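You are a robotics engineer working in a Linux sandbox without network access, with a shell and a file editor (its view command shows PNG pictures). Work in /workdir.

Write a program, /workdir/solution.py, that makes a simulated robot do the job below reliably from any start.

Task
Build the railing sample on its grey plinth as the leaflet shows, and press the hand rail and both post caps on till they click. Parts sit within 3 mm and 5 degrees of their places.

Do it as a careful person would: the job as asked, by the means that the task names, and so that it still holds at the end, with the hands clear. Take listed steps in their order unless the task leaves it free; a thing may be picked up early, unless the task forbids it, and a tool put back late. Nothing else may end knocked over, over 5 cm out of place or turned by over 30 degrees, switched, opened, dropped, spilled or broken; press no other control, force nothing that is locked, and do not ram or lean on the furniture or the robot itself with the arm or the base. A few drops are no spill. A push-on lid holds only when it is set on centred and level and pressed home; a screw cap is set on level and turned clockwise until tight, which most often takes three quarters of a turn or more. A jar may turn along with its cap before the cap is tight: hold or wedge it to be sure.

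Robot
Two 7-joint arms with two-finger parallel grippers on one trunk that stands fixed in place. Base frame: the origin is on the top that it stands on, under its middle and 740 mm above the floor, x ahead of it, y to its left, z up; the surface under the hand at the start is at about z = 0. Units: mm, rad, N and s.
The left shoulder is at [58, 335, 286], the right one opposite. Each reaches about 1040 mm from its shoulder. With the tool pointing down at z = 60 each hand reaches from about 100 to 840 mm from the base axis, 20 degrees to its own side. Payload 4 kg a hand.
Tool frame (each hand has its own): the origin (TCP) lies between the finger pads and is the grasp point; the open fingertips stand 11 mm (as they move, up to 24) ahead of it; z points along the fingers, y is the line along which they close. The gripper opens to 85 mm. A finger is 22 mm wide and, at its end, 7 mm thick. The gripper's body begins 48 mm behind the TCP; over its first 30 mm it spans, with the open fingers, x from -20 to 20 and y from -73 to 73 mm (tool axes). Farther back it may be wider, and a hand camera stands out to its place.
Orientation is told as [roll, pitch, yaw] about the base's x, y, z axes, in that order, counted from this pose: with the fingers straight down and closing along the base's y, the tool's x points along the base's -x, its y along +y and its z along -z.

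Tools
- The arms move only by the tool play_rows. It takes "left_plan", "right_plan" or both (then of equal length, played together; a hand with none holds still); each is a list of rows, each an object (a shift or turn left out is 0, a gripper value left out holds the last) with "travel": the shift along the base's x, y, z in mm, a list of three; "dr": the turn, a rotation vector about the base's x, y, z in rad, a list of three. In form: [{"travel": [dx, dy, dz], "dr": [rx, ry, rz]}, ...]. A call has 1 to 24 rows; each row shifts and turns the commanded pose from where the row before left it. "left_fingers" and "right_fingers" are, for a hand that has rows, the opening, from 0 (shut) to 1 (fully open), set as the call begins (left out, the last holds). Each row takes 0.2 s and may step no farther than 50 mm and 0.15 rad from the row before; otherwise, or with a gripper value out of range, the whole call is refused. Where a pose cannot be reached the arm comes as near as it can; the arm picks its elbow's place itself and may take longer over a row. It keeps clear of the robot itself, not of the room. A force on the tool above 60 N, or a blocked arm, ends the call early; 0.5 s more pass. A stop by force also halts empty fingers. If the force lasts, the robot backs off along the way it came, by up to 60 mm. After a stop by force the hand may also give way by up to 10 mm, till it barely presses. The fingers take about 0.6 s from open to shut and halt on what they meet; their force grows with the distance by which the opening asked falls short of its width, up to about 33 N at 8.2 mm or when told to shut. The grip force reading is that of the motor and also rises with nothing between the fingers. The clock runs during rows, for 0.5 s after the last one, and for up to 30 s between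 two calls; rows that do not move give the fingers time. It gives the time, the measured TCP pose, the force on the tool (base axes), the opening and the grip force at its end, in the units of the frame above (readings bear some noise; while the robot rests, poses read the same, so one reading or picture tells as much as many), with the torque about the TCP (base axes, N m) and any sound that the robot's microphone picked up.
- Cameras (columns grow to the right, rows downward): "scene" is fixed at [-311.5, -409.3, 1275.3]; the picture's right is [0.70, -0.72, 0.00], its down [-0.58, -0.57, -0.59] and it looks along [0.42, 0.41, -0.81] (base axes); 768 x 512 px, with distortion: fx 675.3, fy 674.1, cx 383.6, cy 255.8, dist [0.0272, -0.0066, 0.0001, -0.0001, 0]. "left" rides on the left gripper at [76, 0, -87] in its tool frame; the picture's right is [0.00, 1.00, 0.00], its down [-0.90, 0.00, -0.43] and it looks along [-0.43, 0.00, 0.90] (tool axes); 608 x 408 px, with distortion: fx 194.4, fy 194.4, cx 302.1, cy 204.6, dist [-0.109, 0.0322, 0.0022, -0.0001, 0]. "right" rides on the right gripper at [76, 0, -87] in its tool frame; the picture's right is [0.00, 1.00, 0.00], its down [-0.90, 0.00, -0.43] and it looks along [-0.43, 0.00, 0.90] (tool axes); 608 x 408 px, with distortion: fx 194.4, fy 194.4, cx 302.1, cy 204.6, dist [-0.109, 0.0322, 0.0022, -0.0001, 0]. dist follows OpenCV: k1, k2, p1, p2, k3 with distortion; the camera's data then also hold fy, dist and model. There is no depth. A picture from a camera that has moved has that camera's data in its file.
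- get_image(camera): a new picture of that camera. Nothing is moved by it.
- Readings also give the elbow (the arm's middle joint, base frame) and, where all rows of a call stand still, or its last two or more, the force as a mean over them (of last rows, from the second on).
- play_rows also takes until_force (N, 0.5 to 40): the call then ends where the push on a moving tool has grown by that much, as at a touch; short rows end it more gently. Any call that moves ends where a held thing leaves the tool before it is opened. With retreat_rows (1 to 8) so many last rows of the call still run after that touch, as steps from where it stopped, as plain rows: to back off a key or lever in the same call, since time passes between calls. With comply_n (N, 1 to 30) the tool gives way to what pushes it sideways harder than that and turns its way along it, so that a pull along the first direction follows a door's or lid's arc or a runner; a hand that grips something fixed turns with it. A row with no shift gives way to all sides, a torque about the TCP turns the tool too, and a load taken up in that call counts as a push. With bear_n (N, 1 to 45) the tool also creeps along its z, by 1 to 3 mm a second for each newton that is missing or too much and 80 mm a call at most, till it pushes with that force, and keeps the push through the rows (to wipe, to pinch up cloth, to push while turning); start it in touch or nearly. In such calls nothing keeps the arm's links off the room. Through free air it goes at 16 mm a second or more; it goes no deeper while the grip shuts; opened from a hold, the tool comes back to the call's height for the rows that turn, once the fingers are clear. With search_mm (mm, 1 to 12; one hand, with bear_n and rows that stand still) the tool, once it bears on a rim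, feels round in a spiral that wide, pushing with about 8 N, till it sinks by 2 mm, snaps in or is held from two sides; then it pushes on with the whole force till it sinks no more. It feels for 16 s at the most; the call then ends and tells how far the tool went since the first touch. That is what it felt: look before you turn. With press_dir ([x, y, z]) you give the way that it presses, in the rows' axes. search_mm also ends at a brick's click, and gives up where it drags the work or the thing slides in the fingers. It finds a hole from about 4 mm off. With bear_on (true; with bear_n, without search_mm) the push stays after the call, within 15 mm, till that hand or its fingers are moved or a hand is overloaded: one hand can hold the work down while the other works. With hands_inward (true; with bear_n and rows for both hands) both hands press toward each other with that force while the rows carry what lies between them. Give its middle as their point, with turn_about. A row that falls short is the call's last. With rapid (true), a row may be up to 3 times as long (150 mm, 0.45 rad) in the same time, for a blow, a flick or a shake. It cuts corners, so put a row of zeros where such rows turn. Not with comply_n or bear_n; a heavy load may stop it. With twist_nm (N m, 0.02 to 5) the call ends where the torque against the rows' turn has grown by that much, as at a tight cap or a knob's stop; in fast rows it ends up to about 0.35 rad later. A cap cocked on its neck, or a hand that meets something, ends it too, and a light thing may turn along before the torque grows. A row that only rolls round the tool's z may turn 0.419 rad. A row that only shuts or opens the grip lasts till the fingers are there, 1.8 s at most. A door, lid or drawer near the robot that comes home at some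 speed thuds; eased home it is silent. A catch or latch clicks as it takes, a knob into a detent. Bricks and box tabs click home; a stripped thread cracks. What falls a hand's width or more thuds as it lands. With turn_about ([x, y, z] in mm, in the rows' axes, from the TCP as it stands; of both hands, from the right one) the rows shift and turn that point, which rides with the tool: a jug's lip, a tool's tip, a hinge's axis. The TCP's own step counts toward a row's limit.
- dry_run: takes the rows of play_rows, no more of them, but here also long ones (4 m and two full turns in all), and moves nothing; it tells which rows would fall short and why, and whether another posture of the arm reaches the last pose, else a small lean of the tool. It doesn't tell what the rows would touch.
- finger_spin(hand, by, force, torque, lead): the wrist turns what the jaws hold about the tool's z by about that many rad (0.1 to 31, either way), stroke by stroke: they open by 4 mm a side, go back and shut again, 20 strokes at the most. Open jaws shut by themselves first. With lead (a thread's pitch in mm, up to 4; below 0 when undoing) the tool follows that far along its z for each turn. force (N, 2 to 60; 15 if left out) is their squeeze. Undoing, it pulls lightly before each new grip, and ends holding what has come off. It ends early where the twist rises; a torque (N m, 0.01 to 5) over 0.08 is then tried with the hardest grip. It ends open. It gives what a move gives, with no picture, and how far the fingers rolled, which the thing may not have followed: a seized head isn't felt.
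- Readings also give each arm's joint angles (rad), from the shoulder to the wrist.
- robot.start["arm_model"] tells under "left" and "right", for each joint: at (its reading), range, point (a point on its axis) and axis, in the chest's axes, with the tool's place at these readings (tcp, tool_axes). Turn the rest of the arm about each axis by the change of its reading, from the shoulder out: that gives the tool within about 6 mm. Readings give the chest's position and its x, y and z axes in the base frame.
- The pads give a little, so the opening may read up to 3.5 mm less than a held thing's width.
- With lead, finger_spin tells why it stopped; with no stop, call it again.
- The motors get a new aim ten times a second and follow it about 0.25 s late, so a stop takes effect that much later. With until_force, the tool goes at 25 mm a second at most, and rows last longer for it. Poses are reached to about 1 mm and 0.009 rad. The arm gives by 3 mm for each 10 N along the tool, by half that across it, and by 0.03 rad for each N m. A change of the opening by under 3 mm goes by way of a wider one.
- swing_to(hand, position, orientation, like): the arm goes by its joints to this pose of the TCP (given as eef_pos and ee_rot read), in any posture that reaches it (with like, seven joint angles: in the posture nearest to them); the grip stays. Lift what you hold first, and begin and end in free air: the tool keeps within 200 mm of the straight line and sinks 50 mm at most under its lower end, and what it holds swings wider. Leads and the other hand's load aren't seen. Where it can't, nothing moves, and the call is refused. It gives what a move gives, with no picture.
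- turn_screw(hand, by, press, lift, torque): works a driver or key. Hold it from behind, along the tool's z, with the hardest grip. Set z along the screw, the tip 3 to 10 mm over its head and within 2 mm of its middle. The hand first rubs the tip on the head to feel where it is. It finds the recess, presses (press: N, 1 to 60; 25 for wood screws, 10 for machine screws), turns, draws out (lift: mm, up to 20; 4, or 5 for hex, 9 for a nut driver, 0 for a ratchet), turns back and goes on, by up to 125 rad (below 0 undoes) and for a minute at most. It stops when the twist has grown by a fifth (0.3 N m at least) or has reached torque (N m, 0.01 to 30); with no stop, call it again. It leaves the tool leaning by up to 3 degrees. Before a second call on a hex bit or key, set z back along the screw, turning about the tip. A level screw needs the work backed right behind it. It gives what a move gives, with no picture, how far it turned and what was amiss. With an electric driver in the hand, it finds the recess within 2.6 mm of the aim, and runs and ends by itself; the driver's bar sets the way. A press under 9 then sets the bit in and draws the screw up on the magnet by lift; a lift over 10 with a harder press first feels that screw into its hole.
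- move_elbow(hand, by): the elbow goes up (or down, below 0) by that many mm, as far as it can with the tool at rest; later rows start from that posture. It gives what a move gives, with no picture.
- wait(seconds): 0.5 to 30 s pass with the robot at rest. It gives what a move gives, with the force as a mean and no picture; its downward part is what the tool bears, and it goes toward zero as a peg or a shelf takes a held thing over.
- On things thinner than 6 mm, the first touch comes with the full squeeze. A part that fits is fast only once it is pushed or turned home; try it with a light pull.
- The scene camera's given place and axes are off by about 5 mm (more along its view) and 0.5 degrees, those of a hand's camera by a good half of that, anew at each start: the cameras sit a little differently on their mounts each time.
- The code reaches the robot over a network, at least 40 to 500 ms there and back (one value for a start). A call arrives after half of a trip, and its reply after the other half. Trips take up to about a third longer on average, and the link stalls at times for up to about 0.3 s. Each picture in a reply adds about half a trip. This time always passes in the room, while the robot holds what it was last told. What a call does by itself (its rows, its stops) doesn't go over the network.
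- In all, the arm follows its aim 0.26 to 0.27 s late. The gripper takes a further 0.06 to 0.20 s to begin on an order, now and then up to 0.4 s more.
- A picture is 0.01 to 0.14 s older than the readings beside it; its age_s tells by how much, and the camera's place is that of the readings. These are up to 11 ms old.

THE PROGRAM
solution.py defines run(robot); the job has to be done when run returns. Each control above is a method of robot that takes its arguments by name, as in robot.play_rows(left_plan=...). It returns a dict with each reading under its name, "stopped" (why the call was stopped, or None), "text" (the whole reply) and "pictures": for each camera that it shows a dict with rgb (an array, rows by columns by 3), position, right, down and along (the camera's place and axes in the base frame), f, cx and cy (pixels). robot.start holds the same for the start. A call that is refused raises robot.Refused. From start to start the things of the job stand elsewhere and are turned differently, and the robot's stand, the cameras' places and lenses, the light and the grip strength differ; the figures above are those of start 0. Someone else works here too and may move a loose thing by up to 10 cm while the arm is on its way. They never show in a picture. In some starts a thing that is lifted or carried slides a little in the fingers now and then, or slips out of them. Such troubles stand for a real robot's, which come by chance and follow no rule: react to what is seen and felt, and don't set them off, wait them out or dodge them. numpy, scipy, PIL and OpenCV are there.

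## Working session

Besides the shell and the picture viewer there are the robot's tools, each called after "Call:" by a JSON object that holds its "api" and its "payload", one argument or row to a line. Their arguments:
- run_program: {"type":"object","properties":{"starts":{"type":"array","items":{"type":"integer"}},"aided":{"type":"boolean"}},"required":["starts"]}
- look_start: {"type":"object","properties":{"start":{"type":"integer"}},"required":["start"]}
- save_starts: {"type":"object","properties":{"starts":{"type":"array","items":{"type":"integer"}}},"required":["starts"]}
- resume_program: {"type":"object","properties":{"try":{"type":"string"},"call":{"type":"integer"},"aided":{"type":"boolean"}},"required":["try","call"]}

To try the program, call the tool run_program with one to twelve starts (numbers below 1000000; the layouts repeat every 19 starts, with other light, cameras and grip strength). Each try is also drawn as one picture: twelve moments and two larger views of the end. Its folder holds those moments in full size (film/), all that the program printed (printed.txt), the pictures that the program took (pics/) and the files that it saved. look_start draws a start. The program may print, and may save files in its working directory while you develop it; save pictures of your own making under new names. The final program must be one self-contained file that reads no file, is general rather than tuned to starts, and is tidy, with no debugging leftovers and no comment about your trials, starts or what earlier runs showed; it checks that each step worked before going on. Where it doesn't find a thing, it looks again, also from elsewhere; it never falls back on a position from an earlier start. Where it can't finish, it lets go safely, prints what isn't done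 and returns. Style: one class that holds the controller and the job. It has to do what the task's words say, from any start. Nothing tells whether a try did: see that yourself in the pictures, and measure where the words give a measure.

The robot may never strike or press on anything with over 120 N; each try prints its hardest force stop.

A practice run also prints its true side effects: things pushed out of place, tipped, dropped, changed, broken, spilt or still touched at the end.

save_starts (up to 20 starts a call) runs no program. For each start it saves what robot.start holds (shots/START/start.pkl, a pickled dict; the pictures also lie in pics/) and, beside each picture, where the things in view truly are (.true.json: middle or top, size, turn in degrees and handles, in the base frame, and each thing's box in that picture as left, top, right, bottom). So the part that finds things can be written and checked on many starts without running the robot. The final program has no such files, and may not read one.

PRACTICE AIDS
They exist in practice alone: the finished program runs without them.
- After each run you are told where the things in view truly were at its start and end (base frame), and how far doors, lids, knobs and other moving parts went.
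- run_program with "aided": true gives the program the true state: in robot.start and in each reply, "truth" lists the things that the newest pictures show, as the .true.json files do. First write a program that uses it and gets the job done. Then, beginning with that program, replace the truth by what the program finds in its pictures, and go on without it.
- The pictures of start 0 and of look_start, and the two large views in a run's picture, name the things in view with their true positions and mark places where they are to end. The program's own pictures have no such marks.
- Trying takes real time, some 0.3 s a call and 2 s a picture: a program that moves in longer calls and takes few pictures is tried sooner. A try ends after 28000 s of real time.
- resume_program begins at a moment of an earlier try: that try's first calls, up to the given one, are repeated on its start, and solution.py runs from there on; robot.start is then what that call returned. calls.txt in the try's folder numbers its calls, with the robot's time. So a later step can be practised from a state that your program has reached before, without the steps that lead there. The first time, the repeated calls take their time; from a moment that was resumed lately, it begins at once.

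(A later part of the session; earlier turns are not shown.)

```bash
cd /workdir; cat src/e_arm.py src/f_motion.py
```

```text
# ---------------------------------------------------------------------------- the robot's shape and reach

UPPER_ARM, FOREARM, WRIST = 420.8, 314.4, 309.5
JOINT_SIGNS = {"left": np.array([-1, 1, 1, 1, 1, 1, 1]), "right": np.array([1, 1, -1, 1, -1, 1, -1])}
FLANGE = np.diag([-1.0, -1.0, 1.0])
HAND_BOXES = np.array([slab(-145, -78, 38, 45), slab(-120, -70, 21, 20, at=(79, 0)),
                       slab(-145, -95, 25, 15, at=(55, 0)), slab(-170, -128, 25, 48, at=(62, 0)),
                       slab(-124, -75, 12, 20, at=(-47, 0)),
                       slab(-220, -140, 42, 46), slab(-WRIST - 45, -220, 42, 46)])


def other_hand(hand):
    return HANDS[hand == "left"]


def hand_boxes(opening):
    return np.vstack([HAND_BOXES, finger_boxes(opening)])


def beam(a, b, radius):
    """A box round the line from a to b."""
    along = unit(np.subtract(b, a))
    across = unit(np.cross(along, UP + [0.001, 0, 0]))
    axes = np.c_[across, np.cross(along, across), along]
    return np.r_[np.add(a, b) / 2, radius, radius, np.linalg.norm(np.subtract(b, a)) / 2, axes.ravel()]


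def column(x, y, z0, z1, radius):
    """Three boxes that together fill an upright cylinder."""
    return np.vstack([placed([slab(z0, z1, radius * 0.93, radius * 0.54)], pose((x, y, 0), yaw=yaw))
                      for yaw in (0, math.pi / 3, -math.pi / 3)])


MAST = np.vstack([column(0, 0, 0, 100, 50), beam((0, 0, 110), (-165, -10, 745), 22),
                  slab(90, 125, 95, 26, at=(-18, 0)), slab(740, 950, 110, at=(-120, 0))])


def arm_angles(shoulder, tool):
    """The joint angles for a tool pose with the elbow at its highest, or None where there is no good posture."""
    x, y, z = tool[:3, 3] - WRIST * tool[:3, 2] - shoulder
    span = math.sqrt(x * x + y * y + z * z)
    if not 251 < span < 728 or math.hypot(x, y) < 120:
        return None
    heading = math.atan2(y, x)
    bend = math.acos((span ** 2 - UPPER_ARM ** 2 - FOREARM ** 2) / (2 * UPPER_ARM * FOREARM))
    lift = math.atan2(math.hypot(x, y), z) - math.atan2(FOREARM * math.sin(bend), UPPER_ARM + FOREARM * math.cos(bend))
    m = (turn((0, 0, heading)) @ turn((0, lift + bend, 0))).T @ tool[:3, :3] @ FLANGE
    angles = np.array([heading, lift, 0, bend, math.atan2(m[1, 2], m[0, 2]), math.acos(min(1.0, max(-1.0, m[2, 2]))),
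                       math.atan2(m[2, 1], -m[2, 0])])
    fine = abs(heading) < 2.9 and abs(angles[4]) < 2.4 and 0.1 < angles[5] < 1.95 and abs(angles[6]) < 2.9
    return angles if fine else None


def strain(angles):
    """How awkward a posture is: near a straight wrist, a straight elbow or a joint's limit."""
    return float(np.maximum([8 * (0.4 - angles[5]), 4 * (0.7 - angles[3]), 6 * (angles[3] - 2.35),
                             4 * (angles[5] - 1.75), abs(angles[4]) - 1.2, 2 * (abs(angles[6]) - 2.6)], 0).sum())


def upright_angles(shoulder, heading, radius, height, roll):
    """The joint angles with the fingers straight down at this bearing, distance and height."""
    place = (shoulder[0] + radius * math.cos(heading), shoulder[1] + radius * math.sin(heading), height)
    return arm_angles(shoulder, pose(place, turn(UP * (heading + math.pi - np.clip(roll, -2.8, 2.8))) @ DOWN_AXES))


def arm_frames(shoulder, angles):
    """The elbow, the wrist and the tool's pose at these joint angles."""
    axes, place, stops = np.eye(3), shoulder, []
    for i, angle in enumerate(angles):
        axes = axes @ turn((0, angle, 0) if i % 2 else (0, 0, angle))
        if i % 2:
            place = place + axes[:, 2] * (UPPER_ARM, FOREARM, WRIST)[i // 2]
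            stops.append(place)
    return stops[0], stops[1], pose(place, axes @ FLANGE)


def arm_boxes(shoulder, angles):
    """The upper arm and the forearm, with room for the elbow to wander."""
    elbow, wrist, _ = arm_frames(shoulder, angles)
    return np.array([beam(shoulder + 0.2 * (elbow - shoulder), elbow + 0.1 * (elbow - shoulder), 58),
                     beam(elbow, wrist + 0.12 * (wrist - elbow), 52)])


def arm_and_hand(shoulder, angles):
    return np.vstack([arm_boxes(shoulder, angles), placed(hand_boxes(OPEN), arm_frames(shoulder, angles)[2])])


def clearance(first, second, enough=30.0):
    """The smallest gap between two sets of boxes, below zero where they overlap, at most `enough`."""
    def extent(boxes):
        return np.einsum("nij,nj->ni", np.abs(boxes[:, 6:].reshape(-1, 3, 3)), boxes[:, 3:6])

    if not len(first) or not len(second):
        return enough
    near = (np.abs(first[:, None, :3] - second[:, :3]) < extent(first)[:, None] + extent(second) + enough).all(-1)
    if not near.any():
        return enough
    i, j = np.nonzero(near)
    a, b = first[i], second[j]
    axes_a, axes_b = a[:, 6:].reshape(-1, 3, 3), b[:, 6:].reshape(-1, 3, 3)
    rows_a, rows_b = axes_a.transpose(0, 2, 1), axes_b.transpose(0, 2, 1)
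    crossed = np.cross(rows_a[:, :, None], rows_b[:, None]).reshape(-1, 9, 3)
    crossed = np.where(np.linalg.norm(crossed, axis=-1, keepdims=True) > 1e-3, unit(crossed), rows_a[:, :1])
    tests = np.concatenate([rows_a, rows_b, crossed], 1)
    gaps = (np.abs(tests @ (b - a)[:, :3, None]) - np.abs(tests @ axes_a) @ a[:, 3:6, None]
            - np.abs(tests @ axes_b) @ b[:, 3:6, None])
    return min(enough, float(gaps.max(1).min()))



# ---------------------------------------------------------------------------- carrying a part low

def relief(boxes, corner, size, underside=False):
    """A map in cells of 5 mm: the highest top of the boxes over each cell, or their lowest underside."""
    out = np.full(size, np.inf if underside else 0, np.float32)
    corners = corners_of(boxes)
    levels = corners[..., 2].min(1) if underside else corners[..., 2].max(1)
    for k in np.argsort(-levels if underside else levels):
        hull = cv2.convexHull(np.round((corners[k, :, 1::-1] - corner[::-1]) / 5 * 16).astype(np.int32))
        cv2.fillConvexPoly(out, hull, float(levels[k]), shift=4)
    return out


def low_track(start, goal, spin, load, part, obstacles, posture):
    """A part's poses from start to goal, as low as they can be, and over bare table where that is not far round.

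    load holds the boxes of hand and part in the part's frame; posture gives the joint angles for a part's pose.
    """
    line = (goal - start)[:2, 3]
    steps, turns = max(1, round(np.linalg.norm(line) / 25)), math.ceil(abs(spin) / 0.25)
    ahead, aside = line / steps, unit(line[::-1] * [1, -1]) * 25
    corner, span = start[:2, 3] - 2000, 72
    tops = cv2.dilate(relief(obstacles[corners_of(obstacles)[..., 2].min(1) < 280], corner, (800, 800)),
                      cv2.getStructuringElement(cv2.MORPH_ELLIPSE, (5, 5)))

    @functools.cache
    def undersides(k):
        frames = [pose(axes=turn(UP * spin * share) @ start[:3, :3])
                  for share in np.clip((k + np.array([-0.5, 0, 0.5])) / max(turns, 1), 0, 1)]
        return [relief(np.vstack([placed(boxes, frame) for frame in frames]), np.full(2, -5 * span),
                       (2 * span + 1,) * 2, underside=True) for boxes in (load, grown(part, 20))]

    @functools.cache
    def stop(i, j, k):
        place = start[:2, 3] + i * ahead + j * aside
        row, column = np.round((place - corner) / 5).astype(int)
        below = tops[row - span:row + span + 1, column - span:column + span + 1]
        hand, landing = undersides(k)
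        at = pose((*place, (below - hand).max() + 22), turn(UP * spin * k / max(turns, 1)) @ start[:3, :3])
        return at, posture(at), 1 + at[2, 3] / 50 + 3 * (below[landing < np.inf].max() > 0)

    queue, before, end = [(0.0, 0.0, (0, 0, 0), None)], {}, (steps, 0, turns)
    while queue and end not in before:
        _, spent, node, last = heapq.heappop(queue)
        at, angles, risk = stop(*node)
        if node in before or angles is None or (last and np.abs(angles - stop(*last)[1]).max() > 1):
            continue
        before[node] = last
        for move in itertools.product((-1, 0, 1), (-1, 0, 1), (0, 1)):
            i, j, k = onward = tuple(a + b for a, b in zip(node, move))
            if onward not in before and -4 <= i <= steps + 4 and abs(j) <= 8 and k <= turns:
                there, _, next_risk = stop(*onward)
                cost = spent + 25 * math.hypot(*move) * max(risk, next_risk) + abs(there[2, 3] - at[2, 3])
                heapq.heappush(queue, (cost + 32 * math.dist(onward, end), cost, onward, node))
    if end not in before:
        return None
    chain = [end]
    while before[chain[-1]]:
        chain.append(before[chain[-1]])
    track = [stop(*node)[0] for node in reversed(chain)]
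    heights = ndimage.maximum_filter1d([at[2, 3] for at in track], 3)
    return [start] + [raised(at, height - at[2, 3]) for at, height in zip(track, heights)] + [goal]


class RailingBuilder:
    """Drives the two arms, keeps track of the parts and builds the railing."""

    def __init__(self, robot):
        self.robot = robot
        self.state = dict(robot.start)
        chest = np.array(robot.start["chest position"])
        self.shoulder = {hand: np.r_[robot.start["arm_model"][hand]["point"][0][:2], 0] + chest for hand in HANDS}
        self.base = {hand: np.vstack([column(*self.shoulder[hand][:2], 0, 200, 50),
                                      column(*self.shoulder[hand][:2], 200, 340, 60)]) for hand in HANDS}
        self.aim = {hand: self.tool(hand) for hand in HANDS}
        self.opening = dict.fromkeys(HANDS, OPEN)
        self.parked = dict.fromkeys(HANDS, False)
        self.hand = "right"  # the hand that moved last
        self.held = self.in_hand = self.gripped = None
        self.clicked = False  # whether a click was heard since the last part was picked up
        self.searches = 0
        self.mirages = []  # poses at which a closer look did not show what seemed to be there
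        self.things = []
        self.doubtful = []  # spots round which the table has to be looked over again
        self.failed = []  # tool poses at which a grasp or a swing came to nothing
        pictures = robot.start["pictures"]
        self.white = {name: table_colour(picture["rgb"]) for name, picture in pictures.items()}
        self.mounts = {hand: np.eye(4) for hand in HANDS}
        self.camera_seat = inverse(self.tool("left")) @ camera_pose(pictures["left"])
        self.views = [self.view_of(name, picture) for name, picture in pictures.items()]
        self.far_x, self.far_y = table_limits(self.views)
        self.room = np.array([slab(-100, 0, 2000), slab(0, 1500, 50, 2000, at=(self.far_x + 80, 0)),
                              slab(0, 1500, 2000, 50, at=(0, self.far_y + 50))])
        self.clutter = np.array([slab(0, 290, 2000)])

    # ------------------------------------------------------------------------ readings and plain moves

    def call(self, control, **arguments):
        """Use one of the robot's controls, take in its readings, and notice a click or a lost part."""
        reply = getattr(self.robot, control)(**arguments)
        self.state.update(reply)
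        self.clicked |= any(sound in reply["text"].partition("heard:")[2] for sound in ("snap", "click"))
        if self.held is not None:
            thing, before = self.held, self.held.pose
            thing.pose = self.tool(self.hand) @ self.in_hand
            if self.state[self.hand + "_width"] < HOLDS[thing.kind][0] - 6 or "left the tool" in reply["text"]:
                self.held, self.aim[self.hand] = None, self.tool(self.hand)
                self.fingers(self.hand, HOLDS[thing.kind][0] + 5)
                self.lose(thing, before if control == "swing_to" else None)
                raise Trouble(f"the {thing.kind} slipped out of the fingers")
        return reply

    def tool(self, hand):
        axes = Rotation.from_euler("xyz", self.state[hand + "_ee_rot"]).as_matrix() @ DOWN_AXES
        return pose(self.state[hand + "_eef_pos"], axes)

    def angles(self, hand):
        return np.array(self.state[hand + "_joint angles"]) * JOINT_SIGNS[hand]

    def force(self, hand):
        return float(np.linalg.norm(self.state[hand + "_contact_force"]))

    def move(self, hand, goal, control, /, **arguments):
        """Make a move and keep track of the commanded pose; tell why the move stopped early, if it did."""
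        self.hand, self.parked[hand] = hand, False
        stopped = self.call(control, **arguments)["stopped"]
        self.aim[hand] = self.tool(hand) if stopped or distance(goal, self.tool(hand)) > 4 else goal
        return stopped

    def slide(self, hand, goal, step=25.0, **guard):
        """Move the tool on a straight line."""
        shift, spin = goal[:3, 3] - self.aim[hand][:3, 3], turn_between(self.aim[hand], goal)
        count = min(24, int(max(np.linalg.norm(shift), np.linalg.norm(spin) * 200) / step) + 1)
        rows = [{"travel": (shift / count).tolist(), "dr": (spin / count).tolist()}] * count
        return self.move(hand, goal, "play_rows", **{hand + "_plan": rows}, **guard)

    def follow(self, hand, tools, **guard):
        """Move the tool gently through these poses, as far as they are in reach; tell whether all were."""
        tools = poses_between([self.aim[hand]] + tools, 15)
        for first in range(1, len(tools), 24):
            part = [self.aim[hand]] + tools[first:first + 24]
            rows = [{"travel": (b - a)[:3, 3].tolist(), "dr": turn_between(a, b).tolist()}
                    for a, b in zip(part, part[1:])]
            if len(rows) > 2 and "fall short" in self.robot.dry_run(**{hand + "_plan": rows})["text"]:
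                return False
            if self.move(hand, part[-1], "play_rows", **{hand + "_plan": rows}, **guard):
                self.doubtful.append(self.tool(hand)[:2, 3])
                raise Trouble(f"the {hand} arm was held up on its way")
            if self.aim[hand] is not part[-1]:
                return False
        return True

    def settle(self, hand, goal):
        """Move the tool to a pose in free air and take up what it falls short."""
        for _ in range(3):
            if not self.follow(hand, [goal], until_force=6):
                raise Trouble(f"the place is out of the {hand} arm's reach")
            here = self.tool(hand)
            if math.dist(goal[:2, 3], here[:2, 3]) < 0.8 and np.linalg.norm(turn_between(here, goal)) < 0.005:
                return
            self.aim[hand] = here

    def fingers(self, hand, opening):
        """Open or shut the fingers and tell how wide they end."""
        self.call("play_rows", **{hand + "_plan": [{}], hand + "_fingers": min(opening / OPEN, 1.0)})
        self.opening[hand] = max(opening, self.state[hand + "_width"])
        return self.state[hand + "_width"]

    def swing(self, hand, angles):
        tool = arm_frames(self.shoulder[hand], angles)[2]
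        orientation = Rotation.from_matrix(tool[:3, :3] @ DOWN_AXES).as_euler("xyz")
        if self.move(hand, tool, "swing_to", hand=hand, position=tool[:3, 3].tolist(),
                     orientation=orientation.tolist(), like=(angles * JOINT_SIGNS[hand]).tolist()):
            self.doubtful.append(self.tool(hand)[:2, 3])
            raise Trouble(f"the {hand} arm met something on its way")

    # ------------------------------------------------------------------------ keeping clear

    def others(self, *but):
        return [thing for thing in self.things if not any(thing is skipped for skipped in but)]

    def all_of(self, kind):
        return [thing for thing in self.things if thing.kind == kind]

    def robot_boxes(self, hand):
        return np.vstack([self.base[hand], arm_boxes(self.shoulder[hand], self.angles(hand)),
                          placed(hand_boxes(self.opening[hand]), self.tool(hand))])

    def obstacles(self, hand, but=(), other_arm=True):
        """All that stands round this arm, less the held part and the things given."""
        other = other_hand(hand)
        return np.vstack([self.room, self.clutter, MAST, self.robot_boxes(other) if other_arm else self.base[other],
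                          boxes_of(self.others(self.held, *but))])

    def carried(self, hand):
        """The boxes of the hand and of what it holds, in the tool's frame."""
        boxes = hand_boxes(self.opening[hand])
        if self.held is not None and hand == self.hand:
            return np.vstack([boxes, placed(self.held.shape.boxes, self.in_hand)])
        return boxes

    def gap(self, hand, postures, carried, obstacles):
        """The smallest gap of hand, load and arm to the obstacles over these postures."""
        shoulder = self.shoulder[hand]
        hands = np.vstack([placed(carried, arm_frames(shoulder, angles)[2]) for angles in postures])
        arms = np.vstack([arm_boxes(shoulder, angles) for angles in postures])
        return min(clearance(hands, np.vstack([obstacles, self.base[hand]])), clearance(arms, obstacles) + MARGIN)

    def swing_gap(self, hand, start, end, carried, obstacles):
        """The gap along a swing; none at all if the tool would stray farther than a swing allows."""
        change = np.abs(end - start) @ [600, 650, 350, 450, 300, 310, 130]
        postures = np.linspace(start, end, int(change / 35) + 3)
        track = np.array([arm_frames(self.shoulder[hand], angles)[2][:3, 3] for angles in postures])
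        stray = np.linalg.norm(track - np.linspace(track[0], track[-1], len(track)), axis=1).max()
        if stray > 170 or track[:, 2].min() < min(track[0, 2], track[-1, 2]) - 40:
            return -math.inf
        return self.gap(hand, postures, carried, obstacles)

    def route(self, hand, goal, refused=()):
        """The quickest free chain of swings to these joint angles, by way of raised and upright poses."""
        start, shoulder = self.angles(hand), self.shoulder[hand]
        carried, obstacles = self.carried(hand), self.obstacles(hand)
        gaps = [self.gap(hand, [start], carried, obstacles), max(3, self.gap(hand, [goal], carried, obstacles))]
        ends = [min(MARGIN, 0.7 * gap, gap - 1) for gap in gaps]
        stops = [raised(arm_frames(shoulder, angles)[2], rise) for angles in (start, goal)
                 for rise in (60, 130, 210, 300)]
        nodes = [start, goal] + [arm_angles(shoulder, tool) for tool in stops]
        for share, radius, height in itertools.product((0, 0.33, 0.67, 1), (240, 400, 540), (280, 400)):
            between = start + share * (goal - start)
            for roll in {between[6], start[6], goal[6]}:
                nodes.append(upright_angles(shoulder, between[0], radius, height, roll))
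        nodes = [node for node in nodes if node is not None]
        queue, before = [(0.0, 0.0, 0, 0)], {}
        while queue and 1 not in before:
            _, spent, node, last = heapq.heappop(queue)
            leg = np.array([nodes[last], nodes[node]])
            needed = min(ends[0] if last == 0 else MARGIN, ends[1] if node == 1 else MARGIN)
            if node in before or any(np.abs(leg - other).max() < 0.3 for other in refused if node):
                continue
            if node and self.swing_gap(hand, *leg, carried, obstacles) < needed:
                continue
            before[node] = last
            for onward, angles in enumerate(nodes):
                cost = spent + np.abs(angles - nodes[node]).max() + 0.1 * np.abs(angles - nodes[node]).sum() + 0.5
                heapq.heappush(queue, (cost + np.abs(goal - angles).max() + 0.5 * (onward != 1), cost, onward, node))
        if 1 not in before:
            return []
        chain = [1]
        while before[chain[-1]]:
            chain.append(before[chain[-1]])
        return [nodes[node] for node in reversed(chain)]

    def travel(self, hand, goal):
        """Bring the arm to these joint angles through free air, by another way if one is refused."""
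        refused = []
        while len(refused) < 5 and (route := self.route(hand, goal, refused)):
            try:
                for angles in route:
                    self.swing(hand, angles)
                return
            except self.robot.Refused:
                refused.append(np.array([self.angles(hand), angles]))
        raise Trouble(f"the {hand} arm finds no free way")

    def parking(self, hand, keep_clear):
        """A raised posture out to the arm's own side, as far round as the wall and the other arm's work allow."""
        side = 1 if hand == "left" else -1
        obstacles = np.vstack([self.obstacles(hand, other_arm=False), keep_clear])
        for heading, (radius, height) in itertools.product(np.arange(1.3, -0.7, -0.1),
                                                           ((320, 400), (200, 450), (450, 400))):
            angles = upright_angles(self.shoulder[hand], side * heading, radius, height, self.angles(hand)[6])
            if self.gap(hand, [angles], self.carried(hand), obstacles) > 1.5 * MARGIN:
                return angles
        return None

    def park(self, hand, keep_clear=NO_BOXES):
        """Take an arm out of the other one's way."""
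        if not self.parked[hand] or clearance(self.robot_boxes(hand)[6:], keep_clear) < MARGIN:
            angles = self.parking(hand, keep_clear)
            if angles is None:
                raise Trouble(f"the {hand} arm cannot make room")
            self.travel(hand, angles)
            self.parked[hand] = True
```

```bash
cd /workdir; cat src/g_seeing.py; cat src/h_plan.py
```

```text
    # ------------------------------------------------------------------------ looking

    def view_of(self, name, picture):
        """A picture with its colours scaled so that the table reads 100 in each, and all about its camera."""
        image = picture["rgb"] * (100 / self.white[name])
        table = image[::2, ::2][is_table(image[::2, ::2])]
        if len(table) > 1500:
            image *= 100 / np.median(table, axis=0)
        robot = [MAST] + [self.robot_boxes(hand) for hand in HANDS if hand != name]
        if name in HANDS:
            robot += [self.base[name], arm_boxes(self.shoulder[name], self.angles(name))[:1],
                      placed(finger_boxes(self.state[name + "_width"]), self.tool(name))]
        return SimpleNamespace(hand=name, camera=camera_pose(picture) @ self.mounts.get(name, np.eye(4)),
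                               image=image.astype(np.float32), own_boxes=np.vstack(robot), dist=picture["dist"],
                               focal=np.array([picture["f"], picture["fy"]]),
                               centre=np.array([picture["cx"], picture["cy"]]))

    def snap(self, camera):
        return self.view_of(camera, self.call("get_image", camera=camera)["pictures"][camera])

    def overlook(self, hand, spot, roll, height):
        """A free posture with the hand upright and its camera about over the spot."""
        shoulder, options = self.shoulder[hand], []
        for yaw, dx, dy in itertools.product(np.arange(12) * math.pi / 6, (0, -50, 50), (0, -50, 50, -100, 100)):
            tool = pose((spot[0] + dx, spot[1] + dy, height), turn(UP * yaw) @ DOWN_AXES)
            tool[:2, 3] -= (tool[:3, :3] @ self.camera_seat[:3, 3])[:2]
            angles = arm_angles(shoulder, tool)
            if angles is not None:
                options.append((math.hypot(dx, dy) + 50 * abs(angles[6] - roll), angles))
        carried, obstacles = self.carried(hand), self.obstacles(hand)
        for _, angles in sorted(options, key=lambda option: option[0]):
            if self.gap(hand, [angles], carried, obstacles) > MARGIN:
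                return angles
        return None

    def sweep(self, middle, columns, height):
        """Take pictures from above, along two lines across the table round y = middle."""
        left_end = min(middle + 480, self.far_y - 130)
        lines = np.arange(left_end, left_end - 1000, -230)
        views = []
        for hand in HANDS:
            mine = [y for y in lines if (y > -60) == (hand == "left")]
            if mine:
                self.park(other_hand(hand))
            mine = mine if hand == "right" else mine[::-1]
            for x, roll, ys in zip(columns, (1.3, -1.3), (mine, mine[::-1])):
                for y in ys:
                    angles = self.overlook(hand, (x, y), roll if hand == "left" else -roll, height)
                    if angles is not None and self.route(hand, angles):
                        self.travel(hand, angles)
                        views.append(self.snap(hand))
        return views

    def guesses(self, kind, rests, maps_at, area, free, count, doubt=ON_TABLE):
        """Things of this kind at the places, and in those of the resting poses, that match the plan maps best."""
        ranked = []
        for rest in rests:
            upright, lying = abs(rest[2, 2]) > 0.999, abs(rest[2, 2]) < 0.001
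            period = 2 * math.pi / (SHAPES[kind].turns if upright else 1)
            alike = 1 if kind != "sleeve" else 4 if upright else 2 if lying else 1
            yaws = (-0.5, 0.5) if kind == "leaflet" else (0, period / alike)
            ranked += [(score, [place @ pose(yaw=k * period / alike) @ rest for k in range(alike)])
                       for score, place in likely_places(kind, rest, maps_at, area, free, yaws, count)]
        ranked = sorted(ranked, key=lambda pair: -pair[0])[:count * min(len(rests), 3)]
        return [new_thing(kind, at, doubt) for _, poses in ranked for at in poses]

    def fallen_guesses(self, kind, maps_at, area, count):
        """Guesses at a part that may have come to rest anyhow: on the table, on the plinth, in a hole or a seat."""
        things, floors = [], [(0, np.ones(area[2:], bool))]
        floors += [(PLINTH_TOP, ~uncovered(area, grown(boxes_of([plinth]), 20))) for plinth in self.all_of("plinth")]
        for level, free in floors if kind in HOLDS else floors[:1]:
            for rests, doubt in (([np.eye(4)] + fallen_poses(kind), ON_TABLE), (leaning_poses(kind), LEANING)):
                things += self.guesses(kind, [raised(rest, level) for rest in rests], maps_at, area, free, count, doubt)
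        things += [new_thing(kind, hole) for hole in self.rack_holes() if kind == "baluster"]
        return things + [new_thing(kind, over_seat(seat, height), LEANING / 3)
                         for seat in self.open_seats(kind) for height in (0, *seat.entries)]

    def rack_holes(self):
        return [rack.pose @ pose((k * RACK_PITCH, 0, RACK_FLOOR)) for rack in self.all_of("rack") for k in range(-3, 4)]

    def weigh(self, thing, views, others):
        """Fit a thing to the views that are nearest to it, and tell how well they bear it out."""
        near = sorted(views, key=lambda view: distance(view.camera, thing.pose))[:7]
        refine([thing], near, others)
        return evidence(thing, near, others)

    def find(self, kinds, views, area, least=0.45, fallen=False):
        """Search the area for the missing things of these kinds, and add those that the views bear out."""
        flat = [thing for thing in self.things if fallen and thing.kind not in ("leaflet", "sleeve", "baluster")]
        for view in views:
            view.open = unblocked(view, self.others(*flat), flat)
        maps_at = functools.cache(lambda z: plan_maps(views, area, z))
        for kind in [kind for kind in kinds if kind in self.missing()]:
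            count, free = KIT[kind][0] - len(self.all_of(kind)) + 3, uncovered(area, grown(boxes_of(self.things), 6))
            things = (self.fallen_guesses(kind, maps_at, area, count) if fallen
                      else self.guesses(kind, [np.eye(4)], maps_at, area, free, count))
            merits = []
            for thing in things:
                proof = self.weigh(thing, views, self.things)
                mirages = sum(distance(thing.pose, at) < 8 for at in self.mirages)
                merits.append(proof.merit * (proof.seen > 12) - 0.06 * (thing.doubt is not ON_TABLE) - 0.1 * mirages)
            for merit, thing in sorted(zip(merits, things), key=lambda pair: -pair[0]):
                if kind in self.missing() and merit > least and self.has_room(thing):
                    self.things.append(thing)
                    boxes = boxes_of([thing])
                    self.clutter = self.clutter[[box[3] > 100 or clearance(box[None], boxes) > 5
                                                 for box in self.clutter]]

    def has_room(self, thing):
        """Whether a thing can be where it seems to be, given all the others."""
        holders = ("rack", "bottom rail") if thing.kind == "baluster" and thing.pose[2, 2] > 0.99 else ()
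        boxes = boxes_of([other for other in self.things if other.kind not in holders])
        return (clearance(boxes_of([thing]), np.vstack([boxes, MAST])) > (-20 if self.seat_of(thing) else -5)
                and apply(thing.pose, thing.shape.points)[:, 2].min() > -5
                and all(distance(thing.pose, twin.pose) > 12 for twin in self.all_of(thing.kind)))

    def calibrate(self, views, reaches=(4, 3, 2)):
        """Fit all that is known so far together with the cameras' seats on the hands."""
        if self.things:
            refine(self.things, views, reaches=reaches, mounts=self.mounts)

    def missing(self):
        return [kind for kind, (count, _) in KIT.items() if len(self.all_of(kind)) < count]

    def all_found(self):
        return set(self.missing()) <= {"leaflet"}

    def survey(self):
        """Look the table over until every part is found, then map whatever else stands on it."""
        for hand in HANDS:
            self.slide(hand, raised(self.tool(hand), max(1, 330 - self.tool(hand)[2, 3])))
        views, middle = [view for view in self.views if view.hand in HANDS], self.far_y - 500
        for columns, shift in (((200, 470), 0), ((120, 350), -115), ((280, 560), -230)):
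            views += self.sweep(middle + shift, columns, 330)
            area = search_area((-60, middle + shift - 700), (self.far_x, self.far_y))
            self.find(["plinth", "leaflet"], views, area, least=0.3)
            self.calibrate(views, (10, 8, 6, 4, 3, 2))
            self.find(["hand rail", "bottom rail", "top rail", "rack", "light", "skirt", "cap", "block"], views, area)
            self.calibrate(views)
            self.find(["sleeve"], views, area)
            if not self.all_of("baluster"):
                self.things += [new_thing("baluster", hole) for hole in self.rack_holes()]
            self.calibrate(views)
            if self.all_found():
                break
        if not self.all_of("plinth"):
            raise Trouble("the plinth is not to be found")
        known = boxes_of(self.things)
        for view in views:
            view.open = unblocked(view, self.things)
        free = uncovered(area, grown(np.vstack([known, *self.base.values(), MAST[:3], self.room[1:]]), 12))
        self.clutter = np.vstack([clutter_boxes(views, area, free), slab(0, 290, 2000, 500, at=(0, area[1] - 500))])

    def lose(self, thing, since=None):
        """Strike a thing off the list, and note that it has to be looked for along its way."""
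        self.things = self.others(thing)
        since = thing.pose if since is None else since
        self.doubtful += list(np.linspace(thing.pose[:2, 3], since[:2, 3], int(distance(thing.pose, since) / 60) + 1))

    def look_again(self):
        """Look the doubtful spots over, and then farther and farther round them, till all is accounted for."""
        spots, views = np.array(self.doubtful), []
        self.searches += 1
        grid = spots[0] + (np.mgrid[-8:8, -10:10].reshape(2, -1).T + (self.searches / 2) % 1) * 150
        grid = grid[(grid[:, 0] > -20) & (grid[:, 0] < self.far_x) & (grid[:, 1] < self.far_y - 40)]
        apart = np.linalg.norm(grid[:, None] - spots, axis=-1).min(1)
        for near, far, least in ((-1, 155, 0.67), (155, 280, 0.62), (280, 430, 0.57)):
            stations = list(grid[(apart > near) & (apart <= far)])
            for hand in (self.hand, other_hand(self.hand)):
                views += self.visit(hand, stations)
            area = search_area(np.maximum(spots.min(0) - far - 50, (-60, -2000)),
                               np.minimum(spots.max(0) + far + 50, (self.far_x, self.far_y)))
            self.find_build(views)
            for thing in [thing for thing in self.others(*self.built()) if thing.kind != "leaflet"]:
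                if np.linalg.norm(spots - thing.pose[:2, 3], axis=1).min() < far + 50:
                    before, proof = thing.pose, self.weigh(thing, views, self.others(thing))
                    if proof.seen > 12 and proof.merit < 0.35:
                        self.things = self.others(thing)
                    elif proof.seen <= 12 or proof.merit < 0.5:
                        thing.pose = before
            self.find([kind for kind in KIT if kind != "leaflet"], views, area, max(0.45, least - 0.05 * self.searches), True)
            if self.all_found():
                self.doubtful, self.searches = [], 0
                return

    def find_build(self, views):
        """Find the plinth again with all that is built on it, if the views show that it has moved."""
        whole, others = joined(self.built()), self.others(*self.built())
        trials = [changed(whole)]
        proofs = [self.weigh(trials[0], views, others)]
        if proofs[0].seen < 40:
            return
        if proofs[0].support < 0.55:
            area = search_area(whole.pose[:2, 3] - 320, whole.pose[:2, 3] + 320)
            for view in views:
                view.open = unblocked(view, others)
            yaws, maps_at = yaw_of(whole.pose) + np.array([-0.8, 0.8]), lambda z: plan_maps(views, area, z)
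            trials += [changed(whole, pose=at) for _, at in likely_places("plinth", np.eye(4), maps_at, area, 1, yaws, 4)]
            proofs += [self.weigh(trial, views, others) for trial in trials[1:]]
        self.shift_build(trials[np.argmax([proof.support for proof in proofs])].pose)

    def visit(self, hand, stations):
        """Take pictures from over those of the stations that suit this hand, and strike them off."""
        side, views = 1 if hand == "left" else -1, []
        todo = [spot for spot in stations if side * spot[1] > -260 and math.dist(spot, self.shoulder[hand][:2]) < 760]
        while todo:
            spot = min(todo, key=lambda spot: math.dist(spot, self.tool(hand)[:2, 3]))
            todo = [other for other in todo if other is not spot]
            self.park(other_hand(hand))
            angles = self.overlook(hand, spot, self.angles(hand)[6], 290)
            if angles is not None and self.route(hand, angles):
                self.travel(hand, angles)
                views.append(self.snap(hand))
                stations[:] = [other for other in stations if other is not spot]
        return views

    def sight(self, thing, others, view=None):
        """A fresh view that shows enough of a thing; the hand steps aside for it if need be."""
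        hand, start = self.hand, self.aim[self.hand]
        carried, obstacles = self.carried(hand), self.obstacles(hand)
        view = view or self.snap(hand)
        for step in ((0, 70, -20), (0, -70, -20), (-60, 0, -20), (60, 0, -20), (0, 0, -70)):
            if evidence(thing, [view], others).seen > 12:
                break
            path = [raised(start, 20), nudged(start, np.r_[(start[:3, :3] @ step)[:2], -step[2]])]
            chain = self.postures(hand, poses_between(path, 15))
            if chain and self.gap(hand, chain, carried, obstacles) > 8 and self.follow(hand, path):
                view = self.snap(hand)
                self.follow(hand, [path[0], start])
        return view

    def fit(self, thing, view, doubt, others, axes=np.eye(3), reaches=(6, 4, 2.5, 2), starts=None):
        """The pose of a thing in a fresh view, or None if the view does not show it about where it should be."""
        starts = starts or [nudged(thing.pose, side * 4 * axes[:, k])
                            for k in range(3) if doubt[k] >= 4 for side in (-1, 1)]
        best, highest = None, 0.4
        for start in [thing.pose] + starts:
            trial = changed(thing, pose=start, doubt=np.array(doubt), doubt_axes=axes)
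            refine([trial], [view], others, reaches)
            proof = evidence(trial, [view], others)
            merit = proof.support - proof.gaps - 0.04 * (start is not thing.pose)
            if merit > highest and proof.seen > 4:
                best, highest = trial.pose, merit
        return best

    def built(self):
        """The plinth and all that is built on it."""
        return self.all_of("plinth") + [thing for thing in self.things if thing.built]

    def shift_build(self, plinth_pose):
        change = plinth_pose @ inverse(self.built()[0].pose)
        for thing in self.built():
            thing.pose = change @ thing.pose

    def follow_build(self, view):
        """See where the plinth stands now."""
        whole, others = joined(self.built()), self.others(*self.built())
        found = self.fit(whole, self.sight(whole, others, view), (4, 4, 0.3, 0.001, 0.001, 0.02), others)
        if found is None:
            self.doubtful.append(whole.pose[:2, 3])
            raise Trouble("the plinth is not where it was")
        self.shift_build(found)

    # ------------------------------------------------------------------------ choosing hand and grasp

    def postures(self, hand, tools):
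        """The joint angles at these tool poses, or None if the arm cannot go through them in one posture."""
        chain = []
        for tool in tools:
            chain.append(arm_angles(self.shoulder[hand], tool))
            if chain[-1] is None or np.abs(chain[-1] - chain[-2:][0]).max() > 1.2:
                return None
        return chain

    def leg(self, hand, tools):
        """The tool's poses down to a grasp or a seat, with their cost; None if the arm cannot reach them."""
        chain = self.postures(hand, tools + [raised(tools[-1], 60)])
        if chain is None:
            return None
        crowding = max(0, 300 - math.dist(tools[-1][:2, 3], self.shoulder[other_hand(hand)][:2])) / 30
        failures = sum(distance(tools[-1], tool) < 15 and np.linalg.norm(turn_between(tools[-1], tool)) < 0.15
                       for tool in self.failed)
        return SimpleNamespace(tools=tools, chain=chain, cost=max(map(strain, chain)) + crowding + 3 * failures,
                               opening=None, squeeze=None)

    def finger_room(self, hand, leg, thing):
        """The widest opening with which the hand can pass along a leg, and the cost of the squeeze."""
        obstacles, width = self.obstacles(hand, but=[thing], other_arm=False), HOLDS[thing.kind][0]
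        for path in (leg.tools[-1:], poses_between(leg.tools + [raised(leg.tools[-1], 60)], 12)):
            chain = self.postures(hand, path)
            if chain is None or self.gap(hand, chain, hand_boxes(width + 1), obstacles) < 2:
                return None, math.inf
        for slack, cost in ((8, 0), (5, 0.5), (3.5, 1.5), (2.5, 3)):
            if self.gap(hand, chain, hand_boxes(width + 2 * slack), obstacles) > 2:
                return width + 2 * slack, cost
        return None, math.inf

    def options(self, hand, things, seats):
        """All the ways in which this hand can reach one of the things, and then one of the seats."""
        legs = {}
        for thing in things:
            frames = [thing.pose @ change for change in symmetries(thing.kind)]
            for cost, grasp in grasps_of(thing.kind, max(frame[2, 2] for frame in frames) > 0.9):
                picks = []
                for frame in frames:
                    tool = frame @ grasp
                    if tool[2, 2] < -0.3 and abs(tool[2, 1]) < (0.3 if thing.kind == "baluster" else 0.55):
                        key = (tool.round(2) + 0.0).tobytes()
                        if key not in legs:
                            legs[key] = self.leg(hand, [raised(tool, 40), tool])
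                        picks += [(frame, legs[key])] if legs[key] else []
                for n, (seat, way) in enumerate((seat, way) for seat in seats for way in seat.ways if picks):
                    key = (n, grasp.tobytes())
                    if key not in legs:
                        legs[key] = self.leg(hand, [over_seat(seat, *step) @ grasp for step in way + [(0, 0)]])
                    put = legs[key]
                    for frame, pick in picks if put else ():
                        swings = np.abs(np.diff([self.angles(hand), pick.chain[0], put.chain[0]], axis=0)).max(1).sum()
                        yield SimpleNamespace(hand=hand, thing=thing, frame=frame, grasp=grasp, pick=pick, put=put,
                                              seat=seat, way=way, cost=cost + pick.cost + put.cost + 0.3 * swings
                                              + 0.5 * self.parked[hand])

    def plan(self, things, seats):
        """The best choice of part, seat, hand and grasp, or None if there is none."""
        options = [option for hand in HANDS for option in self.options(hand, things, seats)]
        best, lowest = None, math.inf
        for option in sorted(options, key=lambda option: option.cost):
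            hand, cost = option.hand, option.cost
            if cost >= lowest:
                break
            for leg in (option.pick, option.put):
                if cost < lowest and leg.squeeze is None:
                    leg.opening, leg.squeeze = self.finger_room(hand, leg, option.thing)
                cost += leg.squeeze or 0
            if cost < lowest:
                option.room = grown(np.vstack([arm_and_hand(self.shoulder[hand], angles)
                                               for angles in option.pick.chain + option.put.chain]), 20)
                if self.parking(other_hand(hand), option.room) is not None:
                    best, lowest = option, cost
        return best

    def spare_seats(self, thing, near):
        """Free places to put a part down for the time being, nearest first: for each, its seats in all turns."""
        boxes = np.vstack([self.room[1:], self.clutter, MAST[:3], *self.base.values(), boxes_of(self.others(thing))])
        if thing.kind == "baluster":
            holes = [new_seat("baluster", rack, inverse(rack.pose) @ hole, (22,), False)
                     for rack in self.all_of("rack") for hole in self.rack_holes()]
            yield [hole for hole in holes if all(distance(hole.pose, other.pose) > 10 for other in self.others(thing))]
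            return
        table, turns = SimpleNamespace(kind="table", pose=np.eye(4)), thing.shape.turns
        spots = np.mgrid[150:self.far_x - 80:60, -500:self.far_y - 100:60].reshape(2, -1).T
        for rest in [np.eye(4)] + [rest for rest in fallen_poses(thing.kind) if rest[2, 2] > thing.pose[2, 2] + 0.5]:
            found = 0
            for spot in sorted(spots, key=lambda spot: math.dist(spot, near)):
                places = [pose((*spot, 0), yaw=k * math.pi / 4) @ rest for k in range(8 // turns if rest[2, 2] > 0.5 else 8)]
                places = [place for place in places if clearance(placed(thing.shape.boxes, place), boxes) > 25]
                if places and found < 12:
                    found += 1
                    yield [new_seat(thing.kind, table, place, (0,), False) for place in places]

    def plan_stopover(self, things, seats):
        """A plan to put a part down where, and how, one of the hands can take it on to its seat."""
        for thing in things:
            here = thing.pose
            for spares in self.spare_seats(thing, (here[:2, 3] + seats[0].pose[:2, 3]) / 2):
                useful = []
                for spare in spares:
                    thing.pose = spare.pose
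                    useful += [spare] if spare.pose[2, 2] < 0.5 or self.plan([thing], seats) else []
                thing.pose = here
                plan = self.plan([thing], useful)
                if plan:
                    return plan
        return None

    def plan_put_down(self):
        """A plan to put the held part down as it is held."""
        hand, thing, grasp = self.hand, self.held, inverse(self.in_hand)
        for spares in self.spare_seats(thing, thing.pose[:2, 3]):
            for spare in sorted(spares, key=lambda spare: np.linalg.norm(turn_between(thing.pose, spare.pose))):
                for change in symmetries(thing.kind):
                    seat = changed(spare, pose=spare.pose @ change, offset=spare.offset @ change)
                    put = self.leg(hand, [over_seat(seat, *step) @ grasp for step in seat.ways[0] + [(0, 0)]])
                    if put:
                        put.opening, _ = self.finger_room(hand, put, thing)
                    if put and put.opening:
                        return SimpleNamespace(hand=hand, seat=seat, way=seat.ways[0], put=put)
        return None

    def hover(self, hand, tool):
        """The lowest pose over this one from which the hand, with its load, can swing away freely."""
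        carried, obstacles = self.carried(hand), self.obstacles(hand)
        best = tool
        for rise in range(0, 260, 20):
            chain = self.postures(hand, [tool, raised(tool, rise)])
            if chain is None:
                break
            best = raised(tool, rise)
            if self.gap(hand, chain[1:], carried, obstacles) > MARGIN:
                break
        return best

    def approach(self, hand, tool):
        """Swing to a free pose over this one, and come straight down to it."""
        above = self.hover(hand, tool)
        angles = arm_angles(self.shoulder[hand], above)
        if angles is None:
            raise Trouble("the place is out of reach")
        self.travel(hand, angles)
        if above[2, 3] > tool[2, 3]:
            self.settle(hand, tool)

    def bring(self, goal):
        """Carry the held part to a pose: level, slowly and low if there is such a way, else by swings."""
        hand, thing, grasp = self.hand, self.held, inverse(self.in_hand)
        carried, obstacles = self.carried(hand), self.obstacles(hand)
        there, track = arm_angles(self.shoulder[hand], goal @ grasp), None
        spin = turn_between(thing.pose, goal)
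        if there is not None and math.dist(thing.pose[2, :3], goal[2, :3]) < 0.1:
            roll = (there - self.angles(hand)) @ [1, 0, 0, 0, 0, 0, -1]
            track = low_track(self.aim[hand] @ self.in_hand, goal, roll + wrap(spin[2] - roll), placed(carried, grasp),
                              thing.shape.boxes, np.vstack([obstacles, grown(self.base[hand], 12)]),
                              lambda at: arm_angles(self.shoulder[hand], at @ grasp))
        chain = track and self.postures(hand, poses_between([at @ grasp for at in track[1:-1]], 15))
        if not (chain and self.gap(hand, chain, carried, obstacles) > 4
                and self.follow(hand, [at @ grasp for at in track[1:]])):
            self.withdraw(hand, 15)
            self.approach(hand, goal @ grasp)

    def withdraw(self, hand, rise):
        """Go straight up by at least that much, till the hand and its load are in free air."""
        if self.slide(hand, self.hover(hand, raised(self.tool(hand), rise)), step=12):
            raise Trouble(f"the {hand} hand was stopped on its way up")
```

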